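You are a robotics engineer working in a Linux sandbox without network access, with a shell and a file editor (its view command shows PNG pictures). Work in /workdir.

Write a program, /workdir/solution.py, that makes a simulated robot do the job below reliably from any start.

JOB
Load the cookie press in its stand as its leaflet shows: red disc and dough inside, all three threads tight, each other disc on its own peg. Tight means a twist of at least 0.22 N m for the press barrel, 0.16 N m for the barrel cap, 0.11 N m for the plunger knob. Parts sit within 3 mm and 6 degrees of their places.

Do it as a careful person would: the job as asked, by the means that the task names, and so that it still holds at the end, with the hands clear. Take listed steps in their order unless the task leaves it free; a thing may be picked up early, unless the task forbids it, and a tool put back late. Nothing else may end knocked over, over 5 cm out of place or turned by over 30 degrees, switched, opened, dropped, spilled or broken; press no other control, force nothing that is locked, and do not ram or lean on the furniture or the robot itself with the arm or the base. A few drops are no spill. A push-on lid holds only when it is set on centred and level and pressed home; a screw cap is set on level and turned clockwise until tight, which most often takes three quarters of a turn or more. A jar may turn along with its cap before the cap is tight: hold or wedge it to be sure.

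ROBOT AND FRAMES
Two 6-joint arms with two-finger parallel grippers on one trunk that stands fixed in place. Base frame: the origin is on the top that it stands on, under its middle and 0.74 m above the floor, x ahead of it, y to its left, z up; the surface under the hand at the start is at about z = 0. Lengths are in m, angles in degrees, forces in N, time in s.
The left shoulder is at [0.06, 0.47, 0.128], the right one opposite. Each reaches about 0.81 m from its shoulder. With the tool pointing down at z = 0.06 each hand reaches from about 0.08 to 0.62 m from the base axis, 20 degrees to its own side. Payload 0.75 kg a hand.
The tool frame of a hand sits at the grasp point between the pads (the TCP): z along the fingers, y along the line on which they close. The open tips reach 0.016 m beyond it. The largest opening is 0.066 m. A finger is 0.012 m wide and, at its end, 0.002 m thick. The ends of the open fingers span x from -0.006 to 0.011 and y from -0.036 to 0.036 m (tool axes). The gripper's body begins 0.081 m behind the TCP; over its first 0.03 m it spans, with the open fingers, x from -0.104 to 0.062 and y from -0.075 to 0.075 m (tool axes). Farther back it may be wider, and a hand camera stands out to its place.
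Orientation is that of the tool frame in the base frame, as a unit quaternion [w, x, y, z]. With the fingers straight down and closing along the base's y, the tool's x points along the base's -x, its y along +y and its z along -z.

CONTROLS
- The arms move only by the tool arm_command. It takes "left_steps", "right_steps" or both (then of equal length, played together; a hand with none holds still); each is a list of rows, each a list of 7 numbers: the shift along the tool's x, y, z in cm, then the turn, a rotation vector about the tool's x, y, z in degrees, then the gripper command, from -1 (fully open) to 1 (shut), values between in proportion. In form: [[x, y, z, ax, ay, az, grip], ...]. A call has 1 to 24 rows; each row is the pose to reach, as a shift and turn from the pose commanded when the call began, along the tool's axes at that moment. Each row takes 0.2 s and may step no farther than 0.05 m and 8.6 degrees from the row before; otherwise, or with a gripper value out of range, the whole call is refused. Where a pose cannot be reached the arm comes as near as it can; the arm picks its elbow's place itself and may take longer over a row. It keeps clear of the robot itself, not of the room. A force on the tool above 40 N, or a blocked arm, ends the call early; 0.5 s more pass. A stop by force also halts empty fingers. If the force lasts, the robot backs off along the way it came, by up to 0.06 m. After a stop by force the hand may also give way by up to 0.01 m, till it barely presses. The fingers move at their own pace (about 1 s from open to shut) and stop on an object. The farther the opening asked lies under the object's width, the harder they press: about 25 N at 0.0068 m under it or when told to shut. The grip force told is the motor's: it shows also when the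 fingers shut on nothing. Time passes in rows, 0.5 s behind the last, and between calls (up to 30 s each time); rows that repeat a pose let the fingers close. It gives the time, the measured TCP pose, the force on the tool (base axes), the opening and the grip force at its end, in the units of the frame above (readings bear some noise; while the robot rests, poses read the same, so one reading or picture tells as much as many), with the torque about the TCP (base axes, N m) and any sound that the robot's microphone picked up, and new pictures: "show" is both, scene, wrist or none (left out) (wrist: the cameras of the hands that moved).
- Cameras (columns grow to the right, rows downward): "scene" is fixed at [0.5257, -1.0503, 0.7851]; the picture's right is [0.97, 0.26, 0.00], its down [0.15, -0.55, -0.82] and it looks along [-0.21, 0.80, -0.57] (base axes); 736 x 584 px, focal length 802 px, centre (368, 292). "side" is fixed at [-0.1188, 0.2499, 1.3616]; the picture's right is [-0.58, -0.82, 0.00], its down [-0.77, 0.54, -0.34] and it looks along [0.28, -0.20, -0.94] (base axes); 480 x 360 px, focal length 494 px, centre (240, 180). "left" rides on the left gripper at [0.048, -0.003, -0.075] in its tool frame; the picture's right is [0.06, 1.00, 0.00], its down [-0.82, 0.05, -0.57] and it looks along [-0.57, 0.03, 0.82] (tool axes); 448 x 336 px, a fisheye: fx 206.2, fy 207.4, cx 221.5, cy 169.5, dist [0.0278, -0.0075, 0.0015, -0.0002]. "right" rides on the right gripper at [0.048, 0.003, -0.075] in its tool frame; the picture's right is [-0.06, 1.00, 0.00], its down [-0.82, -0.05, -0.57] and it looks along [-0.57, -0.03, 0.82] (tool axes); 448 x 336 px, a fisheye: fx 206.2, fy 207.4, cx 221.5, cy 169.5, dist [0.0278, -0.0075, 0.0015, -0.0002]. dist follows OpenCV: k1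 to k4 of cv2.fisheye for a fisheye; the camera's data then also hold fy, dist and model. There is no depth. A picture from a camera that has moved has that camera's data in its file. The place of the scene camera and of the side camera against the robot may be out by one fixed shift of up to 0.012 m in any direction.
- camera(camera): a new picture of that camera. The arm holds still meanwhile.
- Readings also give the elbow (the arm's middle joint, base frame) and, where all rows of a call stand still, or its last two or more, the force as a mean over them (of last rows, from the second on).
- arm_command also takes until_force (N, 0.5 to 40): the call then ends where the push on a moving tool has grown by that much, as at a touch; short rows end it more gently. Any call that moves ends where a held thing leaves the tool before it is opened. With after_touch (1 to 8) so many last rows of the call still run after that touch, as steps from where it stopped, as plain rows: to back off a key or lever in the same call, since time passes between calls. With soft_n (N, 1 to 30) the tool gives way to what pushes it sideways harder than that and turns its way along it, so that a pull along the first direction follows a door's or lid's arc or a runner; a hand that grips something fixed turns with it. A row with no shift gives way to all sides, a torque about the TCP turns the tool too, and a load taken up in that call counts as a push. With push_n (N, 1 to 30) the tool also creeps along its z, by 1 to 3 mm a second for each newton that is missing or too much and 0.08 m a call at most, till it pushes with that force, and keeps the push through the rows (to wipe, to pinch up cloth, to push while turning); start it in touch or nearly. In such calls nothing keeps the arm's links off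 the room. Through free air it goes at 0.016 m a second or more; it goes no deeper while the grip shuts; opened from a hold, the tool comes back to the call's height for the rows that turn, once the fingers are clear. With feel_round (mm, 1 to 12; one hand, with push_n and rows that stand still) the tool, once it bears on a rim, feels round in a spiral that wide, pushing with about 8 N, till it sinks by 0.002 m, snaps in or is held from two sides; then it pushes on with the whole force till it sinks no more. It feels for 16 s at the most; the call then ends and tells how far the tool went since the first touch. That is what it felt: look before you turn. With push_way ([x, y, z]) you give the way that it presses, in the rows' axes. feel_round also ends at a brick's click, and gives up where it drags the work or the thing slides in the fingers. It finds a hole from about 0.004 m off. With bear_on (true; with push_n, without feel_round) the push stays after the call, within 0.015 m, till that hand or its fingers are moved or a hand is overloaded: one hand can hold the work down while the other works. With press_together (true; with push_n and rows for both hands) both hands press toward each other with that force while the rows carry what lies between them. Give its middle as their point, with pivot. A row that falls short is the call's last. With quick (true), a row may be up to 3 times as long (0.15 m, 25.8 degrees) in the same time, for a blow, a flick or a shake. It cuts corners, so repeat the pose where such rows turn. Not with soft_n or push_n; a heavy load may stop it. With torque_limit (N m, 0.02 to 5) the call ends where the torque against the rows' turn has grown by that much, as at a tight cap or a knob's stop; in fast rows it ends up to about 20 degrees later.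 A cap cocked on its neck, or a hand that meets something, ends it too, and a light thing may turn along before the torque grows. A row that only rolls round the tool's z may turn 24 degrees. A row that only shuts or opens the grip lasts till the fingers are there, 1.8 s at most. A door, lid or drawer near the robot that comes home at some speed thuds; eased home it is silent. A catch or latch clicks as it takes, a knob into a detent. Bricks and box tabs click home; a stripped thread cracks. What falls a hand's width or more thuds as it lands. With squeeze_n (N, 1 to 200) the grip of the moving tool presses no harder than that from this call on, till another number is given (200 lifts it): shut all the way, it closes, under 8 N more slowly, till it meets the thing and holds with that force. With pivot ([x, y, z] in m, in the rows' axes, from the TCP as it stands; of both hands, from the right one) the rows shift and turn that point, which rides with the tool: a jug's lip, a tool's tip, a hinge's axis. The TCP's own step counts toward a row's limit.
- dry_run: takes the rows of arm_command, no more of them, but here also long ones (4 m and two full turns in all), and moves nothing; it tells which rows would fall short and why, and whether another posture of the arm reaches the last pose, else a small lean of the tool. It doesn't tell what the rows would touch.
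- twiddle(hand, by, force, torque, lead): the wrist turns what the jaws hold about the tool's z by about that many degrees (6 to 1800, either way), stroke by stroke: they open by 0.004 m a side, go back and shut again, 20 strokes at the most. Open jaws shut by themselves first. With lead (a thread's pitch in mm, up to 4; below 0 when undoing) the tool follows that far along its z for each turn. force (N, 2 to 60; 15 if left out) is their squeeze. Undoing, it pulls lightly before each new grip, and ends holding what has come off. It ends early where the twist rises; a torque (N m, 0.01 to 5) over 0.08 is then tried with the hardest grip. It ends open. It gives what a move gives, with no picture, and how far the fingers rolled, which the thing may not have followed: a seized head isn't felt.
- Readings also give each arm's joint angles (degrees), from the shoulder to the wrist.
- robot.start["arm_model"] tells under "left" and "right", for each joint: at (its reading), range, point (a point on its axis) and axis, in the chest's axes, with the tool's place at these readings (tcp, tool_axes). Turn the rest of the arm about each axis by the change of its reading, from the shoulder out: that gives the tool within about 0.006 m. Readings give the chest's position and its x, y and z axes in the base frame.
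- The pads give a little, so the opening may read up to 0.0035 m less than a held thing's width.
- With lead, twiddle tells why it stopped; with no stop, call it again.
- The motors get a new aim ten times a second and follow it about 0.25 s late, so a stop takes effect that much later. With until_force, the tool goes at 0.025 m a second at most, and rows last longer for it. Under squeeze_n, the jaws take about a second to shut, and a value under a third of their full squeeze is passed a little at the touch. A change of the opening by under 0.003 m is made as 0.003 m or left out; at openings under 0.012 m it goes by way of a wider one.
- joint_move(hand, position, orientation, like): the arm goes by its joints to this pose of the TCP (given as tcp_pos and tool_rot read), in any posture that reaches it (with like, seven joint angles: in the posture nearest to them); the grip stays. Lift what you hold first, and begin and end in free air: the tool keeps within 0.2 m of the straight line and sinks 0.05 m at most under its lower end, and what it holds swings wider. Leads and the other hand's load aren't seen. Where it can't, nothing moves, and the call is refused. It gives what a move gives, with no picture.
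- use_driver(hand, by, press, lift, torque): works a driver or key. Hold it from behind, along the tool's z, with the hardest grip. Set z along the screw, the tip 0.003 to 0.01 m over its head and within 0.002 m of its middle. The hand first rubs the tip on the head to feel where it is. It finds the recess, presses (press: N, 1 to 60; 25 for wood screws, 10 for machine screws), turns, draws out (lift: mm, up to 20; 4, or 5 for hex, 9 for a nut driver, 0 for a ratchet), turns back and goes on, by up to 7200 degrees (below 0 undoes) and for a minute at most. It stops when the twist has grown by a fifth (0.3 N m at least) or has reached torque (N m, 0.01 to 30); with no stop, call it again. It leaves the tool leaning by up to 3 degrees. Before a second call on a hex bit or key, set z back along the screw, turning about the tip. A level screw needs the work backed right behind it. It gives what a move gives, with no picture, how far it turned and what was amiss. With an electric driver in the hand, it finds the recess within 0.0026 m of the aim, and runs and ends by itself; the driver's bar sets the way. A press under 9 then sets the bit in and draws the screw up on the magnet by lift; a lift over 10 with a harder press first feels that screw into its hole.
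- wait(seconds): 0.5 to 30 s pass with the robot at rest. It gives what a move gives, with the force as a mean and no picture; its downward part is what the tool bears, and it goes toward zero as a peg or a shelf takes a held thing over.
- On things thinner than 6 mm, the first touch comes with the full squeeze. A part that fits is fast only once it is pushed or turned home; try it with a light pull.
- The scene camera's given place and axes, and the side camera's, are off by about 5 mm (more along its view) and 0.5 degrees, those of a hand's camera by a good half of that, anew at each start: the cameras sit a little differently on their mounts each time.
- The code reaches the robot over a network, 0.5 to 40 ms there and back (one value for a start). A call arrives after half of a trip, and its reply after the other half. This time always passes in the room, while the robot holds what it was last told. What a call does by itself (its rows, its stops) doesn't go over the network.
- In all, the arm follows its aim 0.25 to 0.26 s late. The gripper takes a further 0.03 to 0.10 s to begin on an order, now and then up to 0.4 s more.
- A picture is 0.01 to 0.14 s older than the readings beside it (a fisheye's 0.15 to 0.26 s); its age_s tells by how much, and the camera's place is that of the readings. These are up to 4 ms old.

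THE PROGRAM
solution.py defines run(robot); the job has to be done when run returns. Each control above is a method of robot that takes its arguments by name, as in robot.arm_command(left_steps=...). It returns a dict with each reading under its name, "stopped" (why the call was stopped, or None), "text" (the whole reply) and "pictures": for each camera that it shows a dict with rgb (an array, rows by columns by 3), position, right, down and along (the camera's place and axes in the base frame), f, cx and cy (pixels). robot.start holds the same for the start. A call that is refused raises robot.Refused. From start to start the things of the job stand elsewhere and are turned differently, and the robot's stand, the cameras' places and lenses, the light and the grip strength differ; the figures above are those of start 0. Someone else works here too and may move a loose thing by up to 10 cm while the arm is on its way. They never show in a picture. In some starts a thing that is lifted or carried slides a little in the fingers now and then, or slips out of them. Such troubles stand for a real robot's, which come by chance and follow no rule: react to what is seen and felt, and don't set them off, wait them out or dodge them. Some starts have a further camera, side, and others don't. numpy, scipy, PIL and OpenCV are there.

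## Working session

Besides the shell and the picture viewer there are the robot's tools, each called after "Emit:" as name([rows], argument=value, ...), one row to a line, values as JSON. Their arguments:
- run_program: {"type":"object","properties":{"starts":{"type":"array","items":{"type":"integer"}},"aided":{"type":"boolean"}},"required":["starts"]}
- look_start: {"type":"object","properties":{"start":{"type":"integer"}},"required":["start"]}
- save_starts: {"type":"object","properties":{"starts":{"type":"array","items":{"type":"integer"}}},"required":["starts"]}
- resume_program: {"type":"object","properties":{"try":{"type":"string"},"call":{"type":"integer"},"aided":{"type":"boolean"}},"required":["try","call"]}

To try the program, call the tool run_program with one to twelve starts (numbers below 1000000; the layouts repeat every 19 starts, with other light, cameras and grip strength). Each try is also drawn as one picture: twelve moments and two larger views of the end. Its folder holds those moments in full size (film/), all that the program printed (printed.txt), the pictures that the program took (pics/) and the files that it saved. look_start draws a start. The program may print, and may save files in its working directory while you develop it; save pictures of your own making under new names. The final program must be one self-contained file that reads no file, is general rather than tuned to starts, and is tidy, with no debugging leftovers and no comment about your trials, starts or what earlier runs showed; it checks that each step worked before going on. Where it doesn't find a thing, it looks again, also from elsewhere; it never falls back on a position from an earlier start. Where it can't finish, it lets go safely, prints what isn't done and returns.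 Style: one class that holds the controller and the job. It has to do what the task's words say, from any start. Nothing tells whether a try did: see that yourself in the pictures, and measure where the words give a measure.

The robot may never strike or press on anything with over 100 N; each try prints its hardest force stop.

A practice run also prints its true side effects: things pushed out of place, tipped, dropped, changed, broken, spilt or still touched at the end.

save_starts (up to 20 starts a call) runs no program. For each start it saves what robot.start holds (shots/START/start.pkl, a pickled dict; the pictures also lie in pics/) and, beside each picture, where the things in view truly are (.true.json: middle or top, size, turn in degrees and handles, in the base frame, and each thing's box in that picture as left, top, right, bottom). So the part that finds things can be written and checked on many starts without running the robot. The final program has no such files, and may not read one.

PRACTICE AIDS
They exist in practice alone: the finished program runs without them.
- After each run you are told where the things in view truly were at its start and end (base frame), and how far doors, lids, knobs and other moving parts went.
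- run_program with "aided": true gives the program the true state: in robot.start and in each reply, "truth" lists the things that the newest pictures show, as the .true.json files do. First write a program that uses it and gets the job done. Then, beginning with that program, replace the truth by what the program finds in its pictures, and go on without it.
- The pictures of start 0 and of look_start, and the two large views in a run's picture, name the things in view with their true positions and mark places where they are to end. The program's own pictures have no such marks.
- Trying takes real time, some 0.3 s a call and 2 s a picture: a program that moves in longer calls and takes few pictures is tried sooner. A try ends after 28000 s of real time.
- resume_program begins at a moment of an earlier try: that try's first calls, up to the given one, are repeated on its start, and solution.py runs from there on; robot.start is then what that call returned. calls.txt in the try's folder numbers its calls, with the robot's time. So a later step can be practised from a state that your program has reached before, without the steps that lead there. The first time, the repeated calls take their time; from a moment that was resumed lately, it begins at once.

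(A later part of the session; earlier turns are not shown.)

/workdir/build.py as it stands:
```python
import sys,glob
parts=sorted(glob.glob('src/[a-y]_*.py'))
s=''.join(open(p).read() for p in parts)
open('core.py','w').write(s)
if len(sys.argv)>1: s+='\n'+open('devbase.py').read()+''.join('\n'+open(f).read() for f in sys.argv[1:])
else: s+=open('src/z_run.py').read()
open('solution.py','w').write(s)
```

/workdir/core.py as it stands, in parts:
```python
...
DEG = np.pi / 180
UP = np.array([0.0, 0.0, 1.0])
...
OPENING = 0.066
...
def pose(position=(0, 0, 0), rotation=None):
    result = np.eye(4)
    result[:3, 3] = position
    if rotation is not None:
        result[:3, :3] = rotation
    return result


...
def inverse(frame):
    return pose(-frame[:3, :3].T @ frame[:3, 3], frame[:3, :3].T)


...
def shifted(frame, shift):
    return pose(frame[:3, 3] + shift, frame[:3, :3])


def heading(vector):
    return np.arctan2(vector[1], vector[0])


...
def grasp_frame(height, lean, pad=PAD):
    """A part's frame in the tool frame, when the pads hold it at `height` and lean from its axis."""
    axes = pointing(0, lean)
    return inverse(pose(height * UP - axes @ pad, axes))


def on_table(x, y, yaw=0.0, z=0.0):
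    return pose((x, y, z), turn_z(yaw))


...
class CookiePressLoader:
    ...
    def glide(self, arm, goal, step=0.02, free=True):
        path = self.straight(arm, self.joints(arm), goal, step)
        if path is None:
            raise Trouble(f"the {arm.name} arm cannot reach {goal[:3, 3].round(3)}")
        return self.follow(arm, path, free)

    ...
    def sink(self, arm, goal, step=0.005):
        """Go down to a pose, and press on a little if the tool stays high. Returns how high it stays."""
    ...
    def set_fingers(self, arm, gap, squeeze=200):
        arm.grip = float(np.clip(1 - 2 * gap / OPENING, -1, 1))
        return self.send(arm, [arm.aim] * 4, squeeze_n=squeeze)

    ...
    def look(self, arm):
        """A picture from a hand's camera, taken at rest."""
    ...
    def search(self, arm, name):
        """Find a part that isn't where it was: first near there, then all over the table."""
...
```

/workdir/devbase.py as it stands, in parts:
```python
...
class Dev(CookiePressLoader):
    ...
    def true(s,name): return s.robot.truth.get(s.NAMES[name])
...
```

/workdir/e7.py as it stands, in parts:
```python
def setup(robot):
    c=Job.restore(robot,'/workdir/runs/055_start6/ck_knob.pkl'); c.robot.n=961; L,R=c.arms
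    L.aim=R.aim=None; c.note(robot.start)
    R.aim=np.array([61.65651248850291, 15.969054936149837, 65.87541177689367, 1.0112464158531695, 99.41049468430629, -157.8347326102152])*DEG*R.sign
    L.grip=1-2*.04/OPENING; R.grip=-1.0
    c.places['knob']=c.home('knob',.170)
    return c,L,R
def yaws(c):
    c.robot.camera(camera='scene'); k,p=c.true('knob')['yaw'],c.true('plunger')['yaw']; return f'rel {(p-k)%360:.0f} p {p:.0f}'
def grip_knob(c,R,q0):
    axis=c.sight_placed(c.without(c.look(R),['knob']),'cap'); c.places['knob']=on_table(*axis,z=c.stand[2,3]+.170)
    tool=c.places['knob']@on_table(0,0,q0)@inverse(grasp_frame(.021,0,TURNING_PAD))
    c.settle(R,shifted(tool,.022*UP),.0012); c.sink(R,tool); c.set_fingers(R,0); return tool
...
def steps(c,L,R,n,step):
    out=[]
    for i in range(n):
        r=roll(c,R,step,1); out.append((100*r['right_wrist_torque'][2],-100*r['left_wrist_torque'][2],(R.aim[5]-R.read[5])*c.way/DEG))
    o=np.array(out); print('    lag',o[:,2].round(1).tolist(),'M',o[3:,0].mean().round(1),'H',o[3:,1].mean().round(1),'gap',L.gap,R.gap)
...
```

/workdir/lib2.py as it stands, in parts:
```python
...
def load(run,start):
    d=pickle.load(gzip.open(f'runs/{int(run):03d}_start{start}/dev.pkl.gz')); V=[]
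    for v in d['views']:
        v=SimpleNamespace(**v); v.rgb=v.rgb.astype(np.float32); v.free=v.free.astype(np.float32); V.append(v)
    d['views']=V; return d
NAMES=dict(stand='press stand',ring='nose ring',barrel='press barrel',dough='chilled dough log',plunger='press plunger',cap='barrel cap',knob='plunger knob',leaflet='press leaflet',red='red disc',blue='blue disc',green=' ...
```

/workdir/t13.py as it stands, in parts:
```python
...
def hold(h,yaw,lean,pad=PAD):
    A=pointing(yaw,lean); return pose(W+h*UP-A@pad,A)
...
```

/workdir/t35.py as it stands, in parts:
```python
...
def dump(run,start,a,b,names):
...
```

```bash
cd /workdir && cat > t46.py <<'EOF'
import re,sys,glob
for f in sys.argv[1:]:
    L=open(f'runs/{f}/log.txt').read().split('\n'); print('==',f)
    for part,base in (('barrel','ring'),('cap','barrel'),('knob','plunger')):
        out=[]; r0=None; last=None
        for l in L:
            k=re.search(part+r' \[[^]]*\] z(\d+) t(\d+) y(-?\d+)',l); p=re.search(base+r' \[[^]]*\] z(\d+) t\d+ y(-?\d+)',l)
            if k and p and 'TRUTH' in l:
                rel=(int(p[2])-int(k[3]))%360; s=re.search(r'stroke (\S+) (\S+).*Mz (\S+)',l)
                if r0 is None: r0=rel
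                x=(rel-r0-(0 if part=='knob' else 180)+180)%360-180
                if abs(x)<45 and x!=last: out.append(f"{x}"+(f'(M{s[3]})' if s else ''))
                last=x
        print('  ',part,' '.join(out[:14]))
EOF
python3 t46.py 054_start7 054_start9 055_start11 055_start6; grep -h -i -E "knob|rel" runs/03[0-9]_start0/printed.txt | cut -c1-200 | head -70
```

```text
== 054_start7
   barrel -1(M0.07) -1(M0.3) 4(M-0.24) -4(M-0.06) -2
   cap 
   knob 
== 054_start9
   barrel -1(M0.04) -1(M0.08) 4(M-0.37) 5(M-0.7)
   cap 14(M-0.33) 13(M-0.27) 12
   knob 0 -2(M0.06) -5(M0.06) -6(M0.05) -9(M0.03) -11(M0.01) -16(M0.13) -9(M-0.1) 1(M-0.2) 0
== 055_start11
   barrel -1(M0.07) -13(M0.03) 3(M0.4) 4 5 6
   cap -13(M0.21) -4(M0.31)
   knob 0 -40(M0.03) -18(M0.07) 0(M0.06) 1(M0.14) 0(M0.09) 1(M0.13) 0(M0.03) 1(M0.04) 0(M0.12) 1(M0.06) 0(M0.13) 1(M0.08) 0(M0.07)
== 055_start6
   barrel -1(M0.07) -14(M0.08) 3(M0.42) 5
   cap -13(M0.2) -2(M0.32)
   knob 0 -25(M0.08) -4(M0.06) 0(M0.08) -1(M0.04) 0(M0.07)
held l q6 -20.9 lag [-0.23 -0.14  0.19] M [-0.06, -0.06, 0.0] F [-1.7, 3.3, 1.7] | r q6 1.1 lag [ 0.18 -0.11 -0.15] M [0.02, 0.13, 0.02] F [1.3, 0.0, -0.3] | cap -47 0.119 barrel -86 0.031
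2 l q6 -20.9 lag [-0.23 -0.14  0.19] M [0.0, 0.08, -0.14] F [-1.0, 1.9, 1.9] | r q6 1.3 lag [ 0.16 -0.35  1.65] M [0.07, -0.1, 0.2] F [0.4, -2.0, -0.1] | cap -47 0.12 barrel -86 0.031
4 l q6 -20.9 lag [-0.24 -0.14  0.19] M [-0.05, 0.0, -0.22] F [-1.2, 4.5, 1.2] | r q6 3.2 lag [ 0.14 -0.14  1.75] M [-0.08, 0.07, 0.27] F [0.7, -1.7, 0.4] | cap -49 0.119 barrel -86 0.031
6 l q6 -20.9 lag [-0.24 -0.14  0.19] M [0.02, 0.07, -0.21] F [-1.8, 4.9, 2.7] | r q6 5.3 lag [0.26 0.01 1.65] M [-0.1, 0.1, 0.22] F [0.6, -0.6, -1.1] | cap -50 0.119 barrel -86 0.031
8 l q6 -20.8 lag [-0.24 -0.13  0.09] M [0.04, -0.02, -0.27] F [-0.8, 2.5, 1.8] | r q6 6.9 lag [ 0.25 -0.25  2.05] M [0.06, -0.06, 0.29] F [0.1, -3.6, -0.1] | cap -52 0.119 barrel -86 0.031
10 l q6 -20.8 lag [-0.24 -0.13  0.09] M [-0.02, 0.0, -0.27] F [-0.5, 3.8, 1.6] | r q6 8.8 lag [ 0.17 -0.24  2.15] M [-0.01, -0.05, 0.32] F [0.5, -1.8, 0.0] | cap -53 0.119 barrel -86 0.031
12 l q6 -20.8 lag [-0.33 -0.13  0.09] M [0.01, -0.02, -0.18] F [-2.5, 3.3, 1.9] | r q6 11.4 lag [0.14 0.05 1.55] M [0.06, -0.03, 0.2] F [1.1, -1.3, -0.2] | cap -54 0.119 barrel -86 0.031
clear l q6 -20.4 lag [-0.7  -0.24  0.38] M [0.09, -0.02, 0.0] F [1.2, -1.9, -1.3] | r q6 1.5 lag [ 0.21  0.24 -0.02] M [0.05, -0.08, 0.0] F [2.6, 0.8, 1.0] | cap -54 0.119 barrel -86 0.031
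knob seen [-1.61  0.17 -0.59] 0.91
== checkpoint knob call 631 t=643.9
   truth knob {'centre': [0.271, -0.08, 0.192], 'yaw': -97.0, 'tilt': 1, 'foot_top_z': [0.176, 0.208]}
   truth knob {'centre': [0.271, -0.081, 0.192], 'yaw': -97.0, 'tilt': 0, 'foot_top_z': [0.177, 0.208]}
== checkpoint knobon call 640 t=650.3
shut q6 -143.7 lag 0.0 Mz 0.03 Fz 0.9 z 209.3 gap 38.2 | knob -96 0.177 t1 | plunger 33 0.092 t1 | cap -54 0.119 t0
 q6 -107.8 lag 0.1 Mz 0.05 Fz 6.7 z 206.3 gap 38.2 | knob -132 0.174 t1 | plunger 32 0.089 t1 | cap -53 0.119 t0
 q6 -72.2 lag 0.5 Mz 0.02 Fz 8.4 z 206.2 gap 38.2 | knob -168 0.174 t1 | plunger 30 0.089 t1 | cap -53 0.119 t0
 q6 -35.7 lag 0.0 Mz 0.02 Fz 6.4 z 205.8 gap 38.2 | knob 156 0.174 t1 | plunger 29 0.089 t1 | cap -52 0.119 t0
 q6 0.1 lag 0.2 Mz 0.03 Fz 10.6 z 205.0 gap 38.2 | knob 120 0.173 t1 | plunger 29 0.088 t1 | cap -52 0.119 t0
 q6 36.2 lag 0.1 Mz 0.02 Fz 9.3 z 205.0 gap 38.2 | knob 84 0.173 t0 | plunger 28 0.088 t0 | cap -52 0.119 t0
 q6 71.7 lag 0.6 Mz 0.01 Fz 7.7 z 205.1 gap 38.2 | knob 48 0.174 t0 | plunger 28 0.089 t0 | cap -52 0.119 t0
 q6 108.2 lag 0.1 Mz 0.04 Fz 9.1 z 204.7 gap 38.2 | knob 11 0.173 t0 | plunger 28 0.088 t0 | cap -53 0.119 t0
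 q6 143.9 lag 0.4 Mz 0.03 Fz 7.2 z 204.7 gap 38.2 | knob -24 0.173 t0 | plunger 28 0.089 t0 | cap -53 0.119 t0
shut q6 -143.8 lag 0.1 Mz 0.01 Fz 0.1 z 208.3 gap 38.4 | knob -24 0.177 t0 | plunger 28 0.092 t0 | cap -52 0.119 t0
 q6 -108.3 lag 0.6 Mz 0.04 Fz 5.8 z 206.2 gap 38.4 | knob -60 0.175 t0 | plunger 28 0.09 t0 | cap -53 0.119 t0
 q6 -72.0 lag 0.3 Mz 0.04 Fz 7.4 z 205.9 gap 38.4 | knob -96 0.174 t0 | plunger 28 0.09 t0 | cap -53 0.119 t0
 q6 -36.1 lag 0.4 Mz 0.02 Fz 6.4 z 205.5 gap 38.4 | knob -132 0.174 t0 | plunger 28 0.09 t0 | cap -52 0.119 t0
 q6 -0.1 lag 0.4 Mz 0.02 Fz 6.5 z 205.5 gap 38.4 | knob -168 0.174 t0 | plunger 28 0.09 t0 | cap -51 0.119 t0
 q6 36.0 lag 0.3 Mz -0.02 Fz 5.9 z 204.7 gap 38.4 | knob 156 0.173 t0 | plunger 28 0.089 t0 | cap -51 0.119 t0
 q6 71.5 lag 0.8 Mz 0.01 Fz 6.2 z 204.6 gap 38.4 | knob 120 0.173 t0 | plunger 28 0.089 t0 | cap -51 0.119 t0
 q6 108.0 lag 0.3 Mz 0.05 Fz 7.3 z 203.9 gap 38.4 | knob 83 0.173 t0 | plunger 27 0.089 t0 | cap -51 0.119 t0
 q6 144.0 lag 0.3 Mz 0.04 Fz 6.9 z 203.9 gap 38.4 | knob 47 0.173 t0 | plunger 28 0.089 t0 | cap -50 0.119 t0
shut q6 -144.0 lag 0.3 Mz 0.0 Fz 0.0 z 208.0 gap 38.5 | knob 48 0.176 t0 | plunger 28 0.092 t0 | cap -50 0.119 t0
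 q6 -107.9 lag 0.5 Mz 0.01 Fz 0.7 z 207.9 gap 38.5 | knob 12 0.176 t1 | plunger 28 0.092 t1 | cap -50 0.119 t0
 q6 -72.1 lag 0.7 Mz 0.0 Fz 0.4 z 208.4 gap 38.5 | knob -24 0.176 t1 | plunger 28 0.092 t1 | cap -50 0.119 t1
 q6 -35.8 lag 0.4 Mz 0.02 Fz 0.5 z 208.5 gap 38.5 | knob -60 0.176 t1 | plunger 27 0.093 t1 | cap -50 0.119 t1
 q6 0.3 lag 0.3 Mz 0.03 Fz -0.7 z 208.7 gap 38.5 | knob -96 0.176 t1 | plunger 27 0.093 t1 | cap -50 0.119 t1
 q6 36.4 lag 0.2 Mz 0.02 Fz 0.7 z 208.5 gap 38.5 | knob -133 0.176 t1 | plunger 27 0.093 t1 | cap -50 0.119 t1
 q6 72.2 lag 0.4 Mz 0.02 Fz -0.2 z 208.8 gap 38.5 | knob -169 0.177 t1 | plunger 28 0.094 t1 | cap -50 0.119 t1
 q6 108.4 lag 0.2 Mz 0.05 Fz 0.8 z 208.7 gap 38.5 | knob 155 0.177 t1 | plunger 28 0.094 t1 | cap -50 0.119 t0
 q6 144.1 lag 0.5 Mz 0.05 Fz 0.2 z 208.7 gap 38.5 | knob 119 0.177 t0 | plunger 28 0.094 t0 | cap -50 0.119 t0
== checkpoint knobtight call 732 t=768.6
2 gap 0.0111 l q6 -23.1 lag [-0.37 -0.05  0.06] M [-0.07, 0.0, -0.03] F [-0.8, -0.1, -0.7] | r q6 -141.5 lag [0.17 0.08 0.11] M [-0.02, 0.04, -0.03] F [0.6, 1.5, 0.5] | knob 119 0.176 plunger 28 0.093
4 gap 0.0111 l q6 -23.1 lag [-0.36 -0.06  0.06] M [-0.02, 0.03, -0.03] F [-1.0, -0.4, -2.0] | r q6 -139.4 lag [0.26 0.08 0.01] M [0.08, 0.0, 0.01] F [0.5, 0.3, -1.2] | knob 119 0.176 plunger 28 0.093 
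6 gap 0.0111 l q6 -23.1 lag [-0.36 -0.06  0.06] M [-0.02, 0.0, -0.04] F [-1.0, 0.5, -2.3] | r q6 -137.4 lag [ 0.16 -0.21  0.01] M [-0.01, 0.03, 0.0] F [-0.4, -0.2, -0.2] | knob 119 0.176 plunger 28 0.
8 gap 0.0111 l q6 -23.1 lag [-0.36 -0.06  0.06] M [-0.04, -0.02, 0.0] F [0.7, -0.9, -1.2] | r q6 -135.6 lag [0.16 0.12 0.21] M [-0.05, 0.04, 0.02] F [0.8, 2.2, 1.0] | knob 119 0.176 plunger 28 0.093 c
10 gap 0.0111 l q6 -23.1 lag [-0.36 -0.06  0.06] M [-0.04, 0.01, -0.01] F [-0.2, 0.4, -1.9] | r q6 -133.7 lag [0.17 0.11 0.31] M [-0.05, 0.01, -0.01] F [0.8, 0.8, 0.8] | knob 119 0.176 plunger 28 0.09
12 gap 0.0111 l q6 -23.1 lag [-0.36 -0.14  0.06] M [0.01, 0.0, -0.03] F [-0.2, -1.2, -2.1] | r q6 -131.7 lag [ 0.15 -0.02  0.31] M [-0.05, 0.05, 0.01] F [-0.2, 1.1, 0.3] | knob 119 0.176 plunger 28 0.
14 gap 0.0111 l q6 -23.1 lag [-0.36 -0.14  0.06] M [0.0, 0.01, -0.03] F [0.3, -1.2, -0.9] | r q6 -129.5 lag [ 0.16 -0.01  0.11] M [0.02, 0.01, -0.03] F [-0.4, -0.2, -1.1] | knob 119 0.176 plunger 28 0
16 gap 0.0111 l q6 -23.1 lag [-0.36 -0.14  0.06] M [-0.01, -0.03, -0.05] F [-0.3, -0.1, -1.1] | r q6 -127.5 lag [ 0.25 -0.03  0.11] M [0.04, 0.0, 0.0] F [-0.8, -1.0, -0.5] | knob 119 0.176 plunger 28 
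18 gap 0.0111 l q6 -23.1 lag [-0.36 -0.17  0.06] M [-0.01, 0.01, -0.01] F [-0.2, -0.1, -2.2] | r q6 -125.3 lag [ 0.26 -0.01 -0.09] M [-0.02, -0.01, 0.01] F [-0.4, -0.2, -0.2] | knob 119 0.176 plunger 
20 gap 0.0111 l q6 -23.1 lag [-0.36 -0.16  0.06] M [0.01, -0.01, 0.0] F [-0.3, -0.9, -1.5] | r q6 -123.5 lag [ 0.17 -0.32  0.11] M [0.05, -0.06, 0.0] F [-0.4, -1.8, -0.7] | knob 119 0.176 plunger 28 0
shut q6 -143.5 lag 0.1 Mz -0.02 Fz -0.5 z 207.2 gap 38.5 | knob 120 0.176 t1 | plunger 29 0.093 t1
 q6 -47.6 lag 0.2 Mz 0.01 Fz 0.0 z 208.2 gap 38.5 | knob 25 0.177 t1 | plunger 29 0.094 t1
 q6 48.4 lag 0.2 Mz 0.06 Fz -4.5 z 209.0 gap 38.5 | knob -71 0.178 t1 | plunger 29 0.096 t1
 q6 144.3 lag 0.3 Mz -0.02 Fz -4.8 z 210.3 gap 38.5 | knob -167 0.179 t0 | plunger 29 0.098 t0
shut q6 -143.9 lag -0.0 Mz -0.01 Fz -0.3 z 206.5 gap 38.2 | knob -167 0.177 t1 | plunger 30 0.096 t1
 q6 -48.2 lag 0.3 Mz 0.01 Fz -1.6 z 206.3 gap 38.2 | knob 98 0.177 t0 | plunger 29 0.096 t0
 q6 47.4 lag 0.7 Mz 0.06 Fz -0.3 z 205.9 gap 38.2 | knob 2 0.177 t1 | plunger 29 0.096 t0
 q6 143.6 lag 0.5 Mz 0.05 Fz -2.4 z 205.7 gap 38.2 | knob -94 0.176 t1 | plunger 29 0.096 t1
shut q6 -143.5 lag -0.2 Mz -0.02 Fz 0.0 z 206.7 gap 38.2 | knob -94 0.176 t0 | plunger 29 0.095 t0
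 q6 -47.9 lag 0.2 Mz 0.02 Fz 0.0 z 207.3 gap 38.2 | knob 171 0.177 t1 | plunger 29 0.096 t1
 q6 47.8 lag 0.5 Mz 0.06 Fz 0.1 z 207.3 gap 38.2 | knob 75 0.177 t1 | plunger 29 0.097 t1
 q6 143.8 lag 0.5 Mz 0.04 Fz 0.6 z 207.8 gap 38.2 | knob -21 0.177 t0 | plunger 29 0.097 t0
shut q6 -143.6 lag -0.1 Mz 0.01 Fz 1.7 z 205.1 gap 38.5 | knob -21 0.175 t1 | plunger 29 0.095 t1
 q6 -48.1 lag 0.4 Mz 0.02 Fz -0.2 z 204.7 gap 38.5 | knob -117 0.175 t1 | plunger 29 0.095 t1
 q6 47.7 lag 0.6 Mz 0.05 Fz -0.6 z 203.6 gap 38.5 | knob 147 0.173 t1 | plunger 29 0.094 t1
 q6 144.0 lag 0.3 Mz 0.03 Fz -1.0 z 203.4 gap 38.5 | knob 51 0.173 t1 | plunger 29 0.094 t1
shut q6 -143.7 lag 0.0 Mz 0.01 Fz 1.2 z 203.5 gap 38.5 | knob 52 0.173 t1 | plunger 30 0.094 t1
 q6 -48.2 lag 0.5 Mz -0.02 Fz -0.2 z 204.1 gap 38.5 | knob -43 0.174 t1 | plunger 30 0.095 t1
stop q6 23.1 lag 1.2 Mz 0.07 Fz -0.5 z 204.8 gap 38.5 | knob -114 0.175 t1 | plunger 0 0.096 t1
```

```bash
cd /workdir && python3 - <<'EOF'
from lib2 import *
for s in (11,6):
    d=load(55,s); out=[]
    for v in d['views']:
        if v.n>700 and getattr(v,'tag',None)=='cap' and 'knob' in v.places and v.places['knob'][2,3]>.15:
            T=v.truth; out.append(tuple(int(T[NAMES[n]]['yaw']) for n in('knob','plunger','dough','red','ring')))
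    print(s,out[4:22]); del d
EOF
for r in 033 034 036 037 039 040; do echo "== $r"; grep -h -E "knob" runs/${r}_start0/printed.txt | cut -c1-190 | tail -14; done
```

```text
11 [(-150, 150, -88, -66, 136), (-110, 148, -88, -65, 136), (-70, 147, -91, -68, 133), (-31, 146, -90, -68, 134), (102, 146, -93, -70, 132), (7, 69, -97, -70, 132), (-91, -29, -99, -71, 131), (170, -128, -111, -72, 130), (73, 136, -130, -72, 130), (73, 136, -130, -72, 130), (-24, 38, -142, -73, 129), (-123, -60, -155, -75, 128), (141, -157, -166, -76, 128), (42, 105, 176, -76, 127), (-56, 7, 164, -77, 127), (-56, 7, 164, -77, 127), (-147, -85, 158, -78, 126), (116, 178, 154, -79, 125)]
6 [(-24, -81, -118, -63, 28), (16, -82, -118, -62, 29), (55, -84, -119, -63, 28), (95, -85, -119, -63, 27), (135, -87, -120, -64, 26), (-94, -89, -121, -65, 26), (175, -159, -124, -66, 25), (80, 110, -132, -67, 25), (-21, 9, -137, -67, 24), (-113, -83, -144, -68, 24), (-113, -83, -144, -68, 24), (150, -180, -149, -69, 23), (59, 89, -162, -70, 23), (-30, 0, -173, -70, 22), (-121, -91, 178, -72, 21), (151, -179, 169, -73, 21), (151, -179, 169, -73, 21), (60, 90, 164, -73, 20)]
== 033
held lag [0.8 1.  1.5 0.9 0.8 1.2] Mz 0.113 Fsum [ 1.  1.  0.  0.  1. -0.] z 205.1 knob -133 0.175 plunger -18 0.096 dough -139 0.031 barrel -83 0.031
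held fast lag [0.7 1.2 0.7] Mz 0.11 Fsum [-0.  1.  1.] z 205.4 knob -154 0.175 plunger -40 0.097 dough -139 0.031 barrel -83 0.031
free lag [0.4 0.4 0.3 0.4] Mz 0.01 Fsum [-3. -2. -3. -4.] z 205.8 knob -166 0.176 plunger -52 0.097 dough -139 0.031 barrel -84 0.031
press 2 lag [0.2 0.3 0.2 0.5] Mz 0.03 Fsum [0. 1. 0. 2.] z 200.6 knob -177 0.168 plunger -62 0.09 dough -140 0.03 barrel -84 0.031
   + held lag [1.1 1.  0.6 0.3 0.4] Mz 0.062 Fsum [3. 4. 2. 0. 1.] z 200.5 knob 168 0.168 plunger -77 0.09 dough -141 0.03 barrel -85 0.031
press 4 lag [0.4 0.3 0.2 0.6] Mz 0.015 Fsum [1. 1. 1. 2.] z 199.9 knob 157 0.167 plunger -89 0.089 dough -142 0.03 barrel -86 0.031
   + held lag [ 2.4  1.9  1.8  0.4 -0. ] Mz 0.168 Fsum [ 3.  4.  4.  4. -1.] z 200.6 knob 141 0.167 plunger -105 0.089 dough -143 0.03 barrel -86 0.031
press 6 lag [0.5 0.6 0.7 0.5] Mz 0.048 Fsum [8. 8. 8. 7.] z 198.9 knob 130 0.167 plunger -115 0.088 dough -144 0.03 barrel -87 0.031
   + held lag [ 2.2  0.2  0.3 -0.   0.5] Mz 0.06 Fsum [ 8.  7. 11.  3.  3.] z 196.3 knob 115 0.165 plunger -130 0.086 dough -146 0.029 barrel -87 0.031
press 8 lag [0.8 0.4 0.8 0.7] Mz 0.045 Fsum [13. 12. 11. 12.] z 197.3 knob 104 0.166 plunger -141 0.088 dough -147 0.03 barrel -87 0.031
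   + held lag [0.9 0.8 0.7 0.8 0.6] Mz 0.036 Fsum [1. 4. 4. 1. 5.] z 196.7 knob 89 0.166 plunger -157 0.087 dough -148 0.029 barrel -87 0.031
press 11 lag [0.6 0.8 0.8 0.7] Mz 0.035 Fsum [8. 5. 7. 4.] z 197.3 knob 77 0.167 plunger -168 0.088 dough -149 0.03 barrel -87 0.031
   + held lag [0.5 0.7 0.5 0.7 0.6] Mz 0.018 Fsum [0. 1. 8. 4. 4.] z 196.2 knob 62 0.166 plunger 176 0.088 dough -150 0.029 barrel -88 0.031
== 034
free lag [0.1 0.4 0.6 0.2 0.2 0.4] 0.28 Mz -0.015 F [-0. -1. -1.] gap 0.0301 0.1 knob -129 0.186 t1 plunger -15 0.107 t1
depth 0.014 lag [0.9 1.  1.2 0.9 0.8 0.9] 0.91 Mz 0.117 F [ 1.  2. -1.] gap 0.0109 25.4 knob -146 0.184 t1 plunger -32 0.106 t1
depth 0.01 lag [0.7 1.1 1.1 1.3 1.1 1.1] 1.03 Mz 0.108 F [-0.  2. -0.] gap 0.0109 25.2 knob -164 0.184 t1 plunger -49 0.106 t1
depth 0.005 lag [0.2 0.2 0.5 0.3 0.6 0.8] 0.4 Mz 0.02 F [-1.  1.  1.] gap 0.0093 25.0 knob 178 0.186 t1 plunger -67 0.108 t1
depth 0 lag [0.8 1.1 0.7 0.6 0.6 0.7] 0.71 Mz 0.098 F [-1.  1. -0.] gap 0.0079 25.1 knob 160 0.185 t1 plunger -86 0.107 t1
depth -0.006 lag [1.2 0.8 0.6 0.7 0.9 0.7] 0.78 Mz 0.083 F [ 0.  2. -0.] gap 0.0073 24.6 knob 142 0.185 t1 plunger -104 0.106 t1
depth -0.012 lag [1.3 1.  1.  0.8 1.1 1. ] 1.0 Mz 0.112 F [0. 1. 1.] gap 0.0063 24.9 knob 125 0.185 t2 plunger -121 0.106 t2
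depth -0.02 lag [1.1 1.3 0.9 1.3 1.2 1. ] 1.1 Mz 0.133 F [0. 1. 0.] gap 0.0046 25.3 knob 107 0.184 t3 plunger -139 0.106 t3
depth -0.028 lag [1.3 1.5 1.5 1.8 1.3 1.2] 1.4 Mz 0.158 F [1. 2. 3.] gap 0.0029 24.8 knob 89 0.184 t3 plunger -152 0.106 t3
cock 2.5 0.7 lag [1.1 0.9 1.  1.2 1.1 1.3] 1.06 Mz 0.118 F [1. 1. 1.] gap 0.0111 25.2 knob 71 0.183 t4 plunger -170 0.105 t4 barrel -89 0.031 t1
cock 5.0 1.1 lag [0.6 1.2 1.3 0.5 0.5 0.9] 0.8 Mz 0.07 F [1. 1. 1.] gap 0.0102 25.2 knob 53 0.183 t4 plunger 172 0.105 t4 barrel -97 0.031 t1
cock 7.5 2.2 lag [0.6 0.8 0.7 1.3 1.1 1.1] 0.9 Mz 0.073 F [-0.  1. -0.] gap 0.009 24.9 knob 35 0.183 t5 plunger 154 0.104 t5 barrel -112 0.031 t1
cock 10.0 3.4 lag [0.8 0.4 1.  0.9 0.8 1.1] 0.8 Mz 0.077 F [-1.  1.  0.] gap 0.0089 24.8 knob 18 0.182 t6 plunger 137 0.104 t6 barrel -130 0.031 t3
== 036
depth 0.012 gap0 0.0109 lag [1.1 1.1 1.3 1.1 0.8 1.2 1.  1.1] 1.05 Mz 0.101 F [-1.  0.  2.] gap 0.0109 25.2 knob -142 0.183 t1 plunger -28 0.104 t1 barrel -84 0.031 t0
depth 0.008 gap0 0.0109 lag [0.8 0.8 0.8 1.2 0.9 0.6 0.9 1.2] 0.93 Mz 0.111 F [ 1.  2. -2.] gap 0.0111 24.8 knob -174 0.182 t0 plunger -59 0.104 t0 barrel -84 0.031 t2
depth 0.006 gap0 0.0103 lag [0.7 0.6 0.5 1.3 0.9 1.  1.  1.1] 0.86 Mz 0.094 F [-0.  1. -4.] gap 0.0085 24.5 knob 157 0.186 t1 plunger -85 0.108 t1 barrel -84 0.031 t1
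depth 0.004 gap0 0.0109 lag [1.  1.  1.1 1.2 1.  1.  0.4 0.5] 0.92 Mz 0.086 F [ 1.  2. -3.] gap 0.0103 25.3 knob 125 0.186 t1 plunger -117 0.108 t1 barrel -86 0.031 t1
depth -0.016 gap0 0.0053 lag [0.8 1.2 1.5 1.1 0.9 1.  1.1 1.2] 1.05 Mz 0.119 F [-1.  1.  3.] gap 0.0046 24.9 knob 95 0.183 t0 plunger -147 0.105 t0 barrel -86 0.031 t1
depth -0.024 gap0 0.0039 lag [0.9 0.9 1.4 1.8 1.4 1.9 1.9 2. ] 1.48 Mz 0.188 F [-1. -2.  3.] gap 0.0037 24.8 knob 65 0.183 t1 plunger -177 0.105 t2 barrel -87 0.031 t0
depth -0.028 gap0 0.0032 lag [1.1 1.1 1.1 1.2 1.2 1.2 0.8 1.2] 1.14 Mz 0.13 F [0. 0. 0.] gap 0.0025 24.4 knob 35 0.186 t1 plunger 154 0.107 t1 barrel -89 0.031 t2
depth -0.032 gap0 0.0021 lag [1.4 1.6 1.5 1.5 1.5 1.6 1.7 1.8] 1.57 Mz 0.22 F [-1. -2. -1.] gap 0.0016 24.8 knob 4 0.186 t1 plunger 123 0.107 t1 barrel -89 0.031 t0
depth -0.036 gap0 0.0016 lag [1.6 1.5 1.7 1.8 1.5 1.8 2.  1.7] 1.74 Mz 0.21 F [-1. -2.  3.] gap 0.0016 24.7 knob -29 0.187 t1 plunger 89 0.108 t1 barrel -89 0.031 t0
== 037
depth -0.041 gap0 0.0003 lag [0.7 1.2 1.8 1.7 1.7 1.9 2.  2.2] 1.61 Mz 0.202 F [-1. -3.  1.] gap 0.0 23.6 knob 106 0.195 t1 plunger -133 0.116 t1 barrel -131 0.031 t1
  back lag [-0.8 -0.7 -0.9 -1. ] -0.9 Mz -0.12 F [-1. -2. -1.] gap 0.0019 24.7 knob 107 0.191 t1 plunger -132 0.113 t1 barrel -131 0.031 t0
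  back lag [-1.2 -1.  -0.9 -0.7] -1.0 Mz -0.115 F [-0. -1.  0.] gap 0.0018 24.9 knob 114 0.191 t1 plunger -126 0.113 t1 barrel -130 0.031 t0
  back lag [-1.1 -0.9 -0.7 -1.1] -1.0 Mz -0.125 F [-1. -1. -1.] gap 0.0018 25.4 knob 119 0.191 t1 plunger -120 0.112 t1 barrel -130 0.031 t0
  on lag [0.4 1.  1.3 1.2] 0.93 Mz 0.068 F [-1. -2. -0.] gap 0.0016 25.0 knob 116 0.191 t1 plunger -124 0.112 t1 barrel -130 0.031 t1
  on lag [1.2 1.  1.3 0.9] 1.05 Mz 0.14 F [-1. -2. -1.] gap 0.0013 25.3 knob 110 0.191 t1 plunger -130 0.112 t1 barrel -130 0.031 t0
  on lag [1.  0.8 1.4 1.1] 1.03 Mz 0.128 F [-1. -0. -1.] gap 0.0013 25.3 knob 104 0.191 t1 plunger -135 0.112 t1 barrel -130 0.031 t1
depth -0.034 gap0 0.0021 lag [1.8 1.6 1.5 1.1 1.4 1.8 1.7 1.4] 1.49 Mz 0.176 F [-0.  0. -0.] gap 0.0011 24.4 knob 72 0.191 t0 plunger -167 0.112 t0 barrel -132 0.031 t2
  back lag [-0.1 -1.2 -1.2 -1.2] -0.97 Mz -0.12 F [-0.  1. -1.] gap 0.0011 25.1 knob 76 0.191 t0 plunger -164 0.112 t0 barrel -132 0.031 t2
  back lag [-1.  -0.9 -1.2 -0.9] -1.05 Mz -0.155 F [-1. -0. -2.] gap 0.0011 25.1 knob 82 0.19 t1 plunger -157 0.112 t1 barrel -132 0.031 t2
  back lag [-1.  -1.4 -1.4 -1.4] -1.35 Mz -0.17 F [ 0.  0. -1.] gap 0.0008 25.2 knob 87 0.19 t1 plunger -152 0.112 t1 barrel -131 0.031 t3
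  back lag [-1.5 -1.5 -1.2 -1.6] -1.5 Mz -0.208 F [-0. -0. -2.] gap 0.0008 25.6 knob 93 0.19 t2 plunger -148 0.112 t2 barrel -131 0.031 t3
  on lag [1.4 0.8 1.4 1.8] 1.3 Mz 0.16 F [0. 1. 0.] gap 0.0008 25.1 knob 81 0.19 t1 plunger -160 0.112 t1 barrel -133 0.031 t3
  on lag [1.8 2.  1.9 2. ] 1.88 Mz 0.238 F [0. 1. 1.] gap 0.0008 24.7 knob 65 0.19 t1 plunger -173 0.112 t1 barrel -139 0.031 t3
== 039
press 0.003 side 0 alone lag [0.2 0.5 0.3 0.2] 0.27 Mz 0.008 F [1. 2. 1.] gap 0.0298 0.0 knob -158 0.168 t0 plunger -44 0.09 t0 barrel -84 0.031 t0
      held lag [1.  0.7 1.  1.1 1.2 0.9 1.2 0.9] 0.97 Mz 0.081 F [ 1.  2. -1.] gap 0.0109 24.9 knob 178 0.169 t0 plunger -67 0.09 t0 barrel -84 0.031 t0
press 0.003 side 0.004 alone lag [0.4 0.4 0.5 0.5] 0.44 Mz 0.023 F [2. 1. 1.] gap 0.03 0.0 knob 166 0.169 t1 plunger -79 0.09 t1 barrel -85 0.031 t0
      held lag [1.3 1.  1.  0.9 1.  1.3 1.4 1.3] 1.14 Mz 0.095 F [2. 1. 1.] gap 0.0109 24.9 knob 143 0.169 t1 plunger -101 0.091 t1 barrel -85 0.031 t1
press 0.003 side 0.008 alone lag [0.6 0.5 0.4 0.4] 0.5 Mz 0.002 F [3. 2. 2.] gap 0.0298 0.0 knob 129 0.169 t1 plunger -114 0.091 t1 barrel -85 0.031 t1
      held lag [1.1 0.9 1.  1.2 1.1 1.2 0.9 1.2] 1.1 Mz 0.105 F [2. 2. 0.] gap 0.0109 24.8 knob 106 0.17 t1 plunger -137 0.091 t1 barrel -85 0.031 t1
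press 0.006 side 0 alone lag [0.5 0.7 0.5 0.7] 0.64 Mz 0.018 F [2. 3. 4.] gap 0.03 0.0 knob 94 0.168 t1 plunger -149 0.089 t1 barrel -85 0.031 t0
      held lag [0.9 1.2 0.6 0.7 0.7 0.8 0.5 0.9] 0.83 Mz 0.085 F [1. 1. 3.] gap 0.0109 25.4 knob 71 0.168 t1 plunger -173 0.09 t1 barrel -85 0.031 t0
press 0.006 side 0.004 alone lag [0.5 0.5 0.6 0.2] 0.49 Mz 0.022 F [2. 2. 2.] gap 0.0298 0.0 knob 57 0.168 t1 plunger 174 0.089 t1 barrel -86 0.031 t1
      held lag [0.8 1.  0.6 0.5 0.9 1.  0.7 0.7] 0.82 Mz 0.085 F [2. 2. 2.] gap 0.0109 25.2 knob 34 0.168 t1 plunger 151 0.09 t1 barrel -86 0.031 t1
press 0.006 side 0.008 alone lag [0.6 0.5 0.4 0.4] 0.46 Mz 0.025 F [2. 2. 2.] gap 0.0298 0.0 knob 22 0.168 t1 plunger 139 0.089 t1 barrel -86 0.031 t1
      held lag [0.6 0.9 0.6 0.6 0.6 0.8 0.6 0.9] 0.69 Mz 0.074 F [2. 1. 3.] gap 0.0109 24.8 knob -2 0.168 t2 plunger 115 0.09 t2 barrel -86 0.031 t2
press 0 side 0.008 alone lag [0.2 0.3 0.3 0.3] 0.24 Mz 0.025 F [ 3.  3. -0.] gap 0.03 0.1 knob -14 0.17 t1 plunger 103 0.092 t1 barrel -86 0.031 t2
      held lag [1.  1.  0.6 0.8 0.9 1.  0.9 1. ] 0.86 Mz 0.114 F [ 2.  1. -1.] gap 0.0109 24.3 knob -37 0.171 t2 plunger 80 0.092 t2 barrel -86 0.031 t2
== 040
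press 0.01 alone lag [0.6 0.8 0.6] 0.63 Mz 0.063 F [-1. -2. 11.] gap 0.0301 0.1 knob -119 0.167 t0 plunger -5 0.088 t0 barrel -83 0.031 t0
      held lag [0.9 1.1 1.  1.1 1. ] 0.98 Mz 0.08 F [ 0.  1. 11.] gap 0.0111 25.4 knob -138 0.166 t0 plunger -17 0.088 t0 barrel -84 0.031 t0
press 0.015 alone lag [0.5 0.8 0.8] 0.7 Mz 0.063 F [-2. -3. 16.] gap 0.0301 0.0 knob -147 0.166 t1 plunger -26 0.088 t1 barrel -84 0.031 t0
      held lag [0.7 0.5 0.5 0.7 0.7] 0.62 Mz 0.052 F [-1. -1. 13.] gap 0.0111 25.5 knob -165 0.164 t0 plunger -40 0.086 t0 barrel -85 0.031 t0
press 0.02 alone lag [0.8 0.6 0.8] 0.77 Mz 0.067 F [-2. -3. 20.] gap 0.0301 0.1 knob -173 0.166 t1 plunger -48 0.088 t1 barrel -87 0.031 t0
      held lag [1.  1.  1.1 1.1 1.4] 1.16 Mz 0.104 F [-1.  1. 15.] gap 0.0109 25.0 knob 168 0.161 t1 plunger -67 0.082 t1 barrel -87 0.031 t0
press 0.026 alone lag [0.5 0.7 0.9] 0.73 Mz 0.08 F [-2. -3. 21.] gap 0.03 0.1 knob 157 0.166 t1 plunger -78 0.088 t1 barrel -87 0.031 t0
      held lag [0.9 0.5 0.7 0.9 0.9] 0.81 Mz 0.064 F [ 0.  1. 14.] gap 0.0111 24.9 knob 135 0.166 t0 plunger -96 0.087 t0 barrel -87 0.031 t0
```

```bash
cd /workdir && for r in 035 038 041; do echo "== $r"; cut -c1-230 runs/${r}_start0/printed.txt | head -40; done; sed -n '/^def run/,$p' runs/036_start0/solution.py | cut -c1-220; sed -n '/^def run/,$p' runs/041_start0/solution.py | cut -c1-220
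```

```text
== 035
REFUSED joint_move it found no way there; nothing moved {'position': [0.27, -0.082, 0.208], 'like': [62.39, 15.415, 0.0, 73.455, -1.922, 89.967, -158.73]}
REFUSED joint_move it found no way there; nothing moved {'position': [0.272, -0.082, 0.208], 'like': [62.243, 15.546, 0.0, 73.238, -1.862, 89.976, -67.265]}
REFUSED joint_move it found no way there; nothing moved {'position': [0.272, -0.082, 0.208], 'like': [62.243, 15.546, 0.0, 73.238, -1.862, 89.976, -67.265]}
REFUSED joint_move it found no way there; nothing moved {'position': [0.272, -0.082, 0.208], 'like': [62.243, 15.546, 0.0, 73.238, -1.862, 89.976, -67.265]}
Traceback (most recent call last):
  File "solution.py", line 536, in swing
    reply = self.robot.joint_move(
  File "solution.py", line 807, in g
    try: o=f(**k)
           ~^^^^^
Refused: it found no way there; nothing moved

During handling of the above exception, another exception occurred:

Traceback (most recent call last):
  File "solution.py", line 536, in swing
    reply = self.robot.joint_move(
  File "solution.py", line 807, in g
    try: o=f(**k)
           ~^^^^^
Refused: it found no way there; nothing moved

During handling of the above exception, another exception occurred:

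== 038
 [389] t=401.9 tcp [268.6 -77.4 200.8] z-axis [  8.9 -23.1] F [1.1, -2.0, -0.6] M [-0.03, 0.03, -0.03] gap 23.6 gf 21.0 stop None
   truth dough {'centre': [0.271, -0.078, 0.17], 'yaw': -96.0, 'tilt': 2, 'foot_top_z': [0.139, 0.201]}
{'name': 'chilled dough log', 'centre': [0.271, -0.078, 0.17], 'size': [0.043, 0.043, 0.06], 'yaw': -96.0, 'tilt': 2, 'foot_top_z': [0.139, 0.201]}
== 041
0 0.2 None turned 23.4 Mz 0.06 Fz -3.2 rel -114 0.093
0 0.15 None turned 22.8 Mz 0.15 Fz -3.2 rel -115 0.093
0 0.12 None turned 23.0 Mz 0.08 Fz -2.8 rel -115 0.093
   [861 arm_command t=948.0] stopped in row 4 (right hand): the torque grew by the amount asked; the commanded pose is now the measured one
0 0.09 stopped in row 4 (right hand): the torque grew by the amount asked; the commanded pose is now the measured one turned 10.6 Mz -0.11 Fz 1.0 rel -114 0.094
   [864 arm_command t=950.0] stopped in row 3 (right hand): the torque grew by the amount asked; the commanded pose is now the measured one
0 0.06 stopped in row 3 (right hand): the torque grew by the amount asked; the commanded pose is now the measured one turned 1.8 Mz -0.07 Fz 1.4 rel -114 0.093
0.006 0.2 None turned 23.2 Mz 0.07 Fz 10.0 rel -124 0.087
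   [887 arm_command t=976.7] stopped in row 5 (right hand): the torque grew by the amount asked; the commanded pose is now the measured one
0.006 0.15 stopped in row 5 (right hand): the torque grew by the amount asked; the commanded pose is now the measured one turned 14.3 Mz -0.09 Fz 2.2 rel -129 0.088
   [890 arm_command t=978.6] stopped in row 3 (right hand): the torque grew by the amount asked; the commanded pose is now the measured one
0.006 0.12 stopped in row 3 (right hand): the torque grew by the amount asked; the commanded pose is now the measured one turned 2.4 Mz -0.1 Fz 2.0 rel -129 0.089
   [893 arm_command t=980.5] stopped in row 3 (right hand): the torque grew by the amount asked; the commanded pose is now the measured one
0.006 0.09 stopped in row 3 (right hand): the torque grew by the amount asked; the commanded pose is now the measured one turned 1.8 Mz -0.08 Fz 2.0 rel -129 0.089
   [896 arm_command t=982.4] stopped in row 3 (right hand): the torque grew by the amount asked; the commanded pose is now the measured one
0.006 0.06 stopped in row 3 (right hand): the torque grew by the amount asked; the commanded pose is now the measured one turned 1.5 Mz -0.1 Fz 2.3 rel -129 0.089
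0.01 0.2 None turned 23.1 Mz 0.1 Fz -1.7 rel -129 0.09
0.01 0.15 None turned 22.8 Mz 0.09 Fz -2.1 rel -129 0.09
0.01 0.12 None turned 23.0 Mz 0.11 Fz -2.1 rel -129 0.091
   [926 arm_command t=1015.4] stopped in row 3 (right hand): the torque grew by the amount asked; the commanded pose is now the measured one
0.01 0.09 stopped in row 3 (right hand): the torque grew by the amount asked; the commanded pose is now the measured one turned 2.9 Mz -0.05 Fz 2.1 rel -129 0.091
   [929 arm_command t=1017.2] stopped in row 3 (right hand): the torque grew by the amount asked; the commanded pose is now the measured one
0.01 0.06 stopped in row 3 (right hand): the torque grew by the amount asked; the commanded pose is now the measured one turned 1.5 Mz -0.05 Fz -0.2 rel -129 0.091
def runin(c,arm,name,h,strokes,press,N,gap=OPENING):
    P=truexy(c,name); t=c.true(name); z=t['foot_top_z'][0]; g=axis_tool(P+(z+h)*UP,c.bearing(arm,P),0,np.array([.001,0,.01]),-145*DEG)
    c.set_fingers(arm,gap); c.travel(arm,c.solve(arm,shifted(g,.06*UP))); c.look(arm)
    for k in range(strokes):
        g[2,3]=c.true(name)['foot_top_z'][0]+h+.01
        c.settle(arm,g,.0008,step=.01); c.set_fingers(arm,0); twist(c,arm,N,'shut')
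        c.glide(arm,shifted(g,-press*UP),free=False); twist(c,arm,N,'press')
        for j in range(6): roll(c,arm,48); twist(c,arm,N)
        c.set_fingers(arm,gap); c.glide(arm,shifted(g@on_table(0,0,288*DEG),.02*UP),free=False); roll(c,arm,-288); twist(c,arm,N,'open')
    return g
def holdat(c,arm,P,dyaw,lean,gap=OPENING,pad=PAD):
    yaw=c.bearing(arm,P)+dyaw*DEG; h=axis_tool(P,yaw,lean*DEG,pad); back=-turn_z(yaw)[:,0]
    c.set_fingers(arm,gap)
    c.travel(arm,c.solve(arm,shifted(h,.07*back+.02*UP))); c.look(arm); c.settle(arm,shifted(h,.04*back),.001); c.settle(arm,h,.0008,step=.008); c.say(arm,'at'); c.look(arm)
    c.set_fingers(arm,0); c.say(arm,'shut'); return h,back
def probe(c,R,tag,N,step=3,n=6):
    lags=[];M=[];F=[]
    for k in range(n):
        r=roll(c,R,step); lags.append((R.aim-R.read)[5]/DEG); M.append(c.reply[R.name+'_wrist_torque'][2]); F.append(c.reply[R.name+'_wrist_force'])
    c.robot.camera(camera='scene'); L=c.other(R)
    print(tag,'lag',np.round(lags,1),round(np.mean(lags),2),'Mz',np.mean(M).round(3),'F',np.mean(F,0).round(),'gap',L.gap,c.reply[L.name+'_gripper_force'],' '.join(f"{n} {c.true(n)['yaw']:.0f} {c.true(n)['foot_top_z'][0]

def run(robot):
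    c=Dev.restore(robot,'/workdir/runs/032_start0/ck_knobtight.pkl'); L,R=c.arms
    try:
        N=['knob','plunger','barrel']; P=truexy(c,'plunger')
        c.set_fingers(L,.03)
        g=axis_tool(P+.191*UP,c.bearing(R,P),0,np.array([.001,0,.01]),-160*DEG); yaw=c.bearing(L,P)-15*DEG
        for depth in (.012,.008,.006,.004,-.016,-.024,-.028,-.032,-.036):
            c.set_fingers(R,.056); roll(c,R,-160-R.read[5]/DEG); c.settle(R,g,.0008); c.set_fingers(R,0); c.settle(R,shifted(g,.014*UP),.001)
            h=axis_tool(P+.16*UP,yaw,88*DEG,np.array([.002,0,depth])); c.settle(L,h,.0007); c.set_fingers(L,0); c.set_fingers(L,0); g0=L.gap; probe(c,R,f'depth {depth} gap0 {g0}',N,4,8)
            print('      rod in tool',apply(inverse(c.tool(L)),truexy(c,'plunger',.16))*1000,c.reply['left_wrist_force'])
            if depth in(.012,-.028): c.look(L)
            c.set_fingers(L,.03); c.glide(R,c.tool(R)@pose((0,0,.012)),free=False); P=truexy(c,'barrel'); g[:2,3]=axis_tool(P,c.bearing(R,P),0,np.array([.001,0,.01]),-160*DEG)[:2,3]
        c.set_fingers(R,.056)
    except Exception: traceback.print_exc(file=sys.stdout,chain=False)
    c.dump()
def runin(c,arm,name,h,strokes,press,N,gap=OPENING):
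    P=truexy(c,name); t=c.true(name); z=t['foot_top_z'][0]; g=axis_tool(P+(z+h)*UP,c.bearing(arm,P),0,np.array([.001,0,.01]),-145*DEG)
    c.set_fingers(arm,gap); c.travel(arm,c.solve(arm,shifted(g,.06*UP))); c.look(arm)
    for k in range(strokes):
        g[2,3]=c.true(name)['foot_top_z'][0]+h+.01
        c.settle(arm,g,.0008,step=.01); c.set_fingers(arm,0); twist(c,arm,N,'shut')
        c.glide(arm,shifted(g,-press*UP),free=False); twist(c,arm,N,'press')
        for j in range(6): roll(c,arm,48); twist(c,arm,N)
        c.set_fingers(arm,gap); c.glide(arm,shifted(g@on_table(0,0,288*DEG),.02*UP),free=False); roll(c,arm,-288); twist(c,arm,N,'open')
    return g
def holdat(c,arm,P,dyaw,lean,gap=OPENING,pad=PAD):
    yaw=c.bearing(arm,P)+dyaw*DEG; h=axis_tool(P,yaw,lean*DEG,pad); back=-turn_z(yaw)[:,0]
    c.set_fingers(arm,gap)
    c.travel(arm,c.solve(arm,shifted(h,.07*back+.02*UP))); c.look(arm); c.settle(arm,shifted(h,.04*back),.001); c.settle(arm,h,.0008,step=.008); c.say(arm,'at'); c.look(arm)
    c.set_fingers(arm,0); c.say(arm,'shut'); return h,back
def probe(c,R,tag,N,step=3,n=6):
    lags=[];M=[];F=[]
    for k in range(n):
        r=roll(c,R,step); lags.append((R.aim-R.read)[5]/DEG); M.append(c.reply[R.name+'_wrist_torque'][2]); F.append(c.reply[R.name+'_wrist_force'])
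    c.robot.camera(camera='scene'); L=c.other(R)
    print(tag,'lag',np.round(lags,1),round(np.mean(lags),2),'Mz',np.mean(M).round(3),'F',np.mean(F,0).round(),'gap',L.gap,c.reply[L.name+'_gripper_force'],' '.join(f"{n} {c.true(n)['yaw']:.0f} {c.true(n)['foot_top_z'][0]

def run(robot):
    c=Dev.restore(robot,'/workdir/runs/032_start0/ck_knobtight.pkl'); L,R=c.arms
    def rel():
        c.robot.camera(camera='scene'); return round(wrapped((c.true('knob')['yaw']-c.true('plunger')['yaw'])*DEG)/DEG)
    try:
        N=['knob','plunger','barrel','dough']; P=truexy(c,'plunger')
        c.set_fingers(L,.03); yaw=c.bearing(L,P)-15*DEG
        for press in (0,.006,.010):
            c.set_fingers(R,.056); P=truexy(c,'barrel'); g=axis_tool(P+.190*UP,c.bearing(R,P),0,np.array([.001,0,.01]),-100*DEG); h=axis_tool(P+.146*UP,yaw,85*DEG)
            c.send(R,[R.aim]); roll(c,R,-100-R.read[5]/DEG); c.settle(R,g,.0008); c.settle(L,h,.0008); c.set_fingers(R,0)
            c.glide(R,shifted(g,-press*UP),free=False)
            c.set_fingers(L,0)
            for lim in (.20,.15,.12,.09,.06):
                q=R.read[5]; a=R.aim.copy(); e=roll(c,R,24,6,torque_limit=lim); r=c.reply
                if e: R.aim[:5]=a[:5]
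                print(press,lim,e,'turned',round((R.read[5]-q)/DEG,1),'Mz',r['right_wrist_torque'][2],'Fz',r['right_wrist_force'][2],'rel',rel(),c.true('plunger')['foot_top_z'][0])
                roll(c,R,-1)
            c.set_fingers(L,.03); c.set_fingers(R,.056); c.glide(R,shifted(c.tool(R),.003*UP),free=False)
        c.set_fingers(R,.056)
    except Exception: traceback.print_exc(file=sys.stdout,chain=False)
    c.dump()
```

```bash
cd /workdir && python3 - <<'EOF'
s=open('e7.py').read(); s=s[:s.index('def run(robot)')]
open('e7b.py','w').write(s)
open('e8.py','w').write('''
def full(c):
    y=yaws(c); return y+' '+' '.join(f"{n} z{c.true(n)['foot_top_z'][0]*1e3:.0f} t{c.true(n)['tilt']} y{c.true(n)['yaw']:.0f}" for n in('knob','barrel'))
def run(robot):
    t0=time.time(); c,L,R=setup(robot)
    try:
        T=c.tool(R); c.way=1.0
        q0=heading(T[:3,1])-np.pi/2; hold=c.tool(L); yaw=heading(hold[:3,1])-np.pi/2; print(yaws(c))
        tool=grip_knob(c,R,q0); c.glide(R,shifted(tool,.026*UP),.005,free=False); print(full(c)); axis=c.places['knob'][:2,3]
        for depth in (.010,-.012,-.020,-.026,-.031,-.036,-.031,-.026):
            h=on_table(*axis,yaw)@inverse(grasp_frame(.164,88*DEG,np.array([.002,0,depth])))
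            c.set_fingers(L,.03); c.glide(L,h,.005,free=False); c.glide(L,h,.005,free=False); m=(inverse(h)@c.tool(L))[:3,3]; c.set_fingers(L,0)
            print('depth',depth,(m*1e3).round(1),L.gap); steps(c,L,R,10,3); print('   ',full(c),c.reply['left_wrist_force'],c.reply['right_wrist_force'])
            if depth==-.031: c.robot.camera(camera='scene'); c.look(L)
        c.set_fingers(L,.03); c.glide(L,hold@pose((0,0,-.02)),.005,free=False); c.sink(R,shifted(c.tool(R),-.026*UP)); c.set_fingers(R,OPENING); print(full(c))
    except Exception: traceback.print_exc(file=sys.stdout,chain=False)
    c.dump(); print('real',time.time()-t0)
''')
EOF
python3 build.py x2.py e7b.py e8.py
```

```text
(no output)
```

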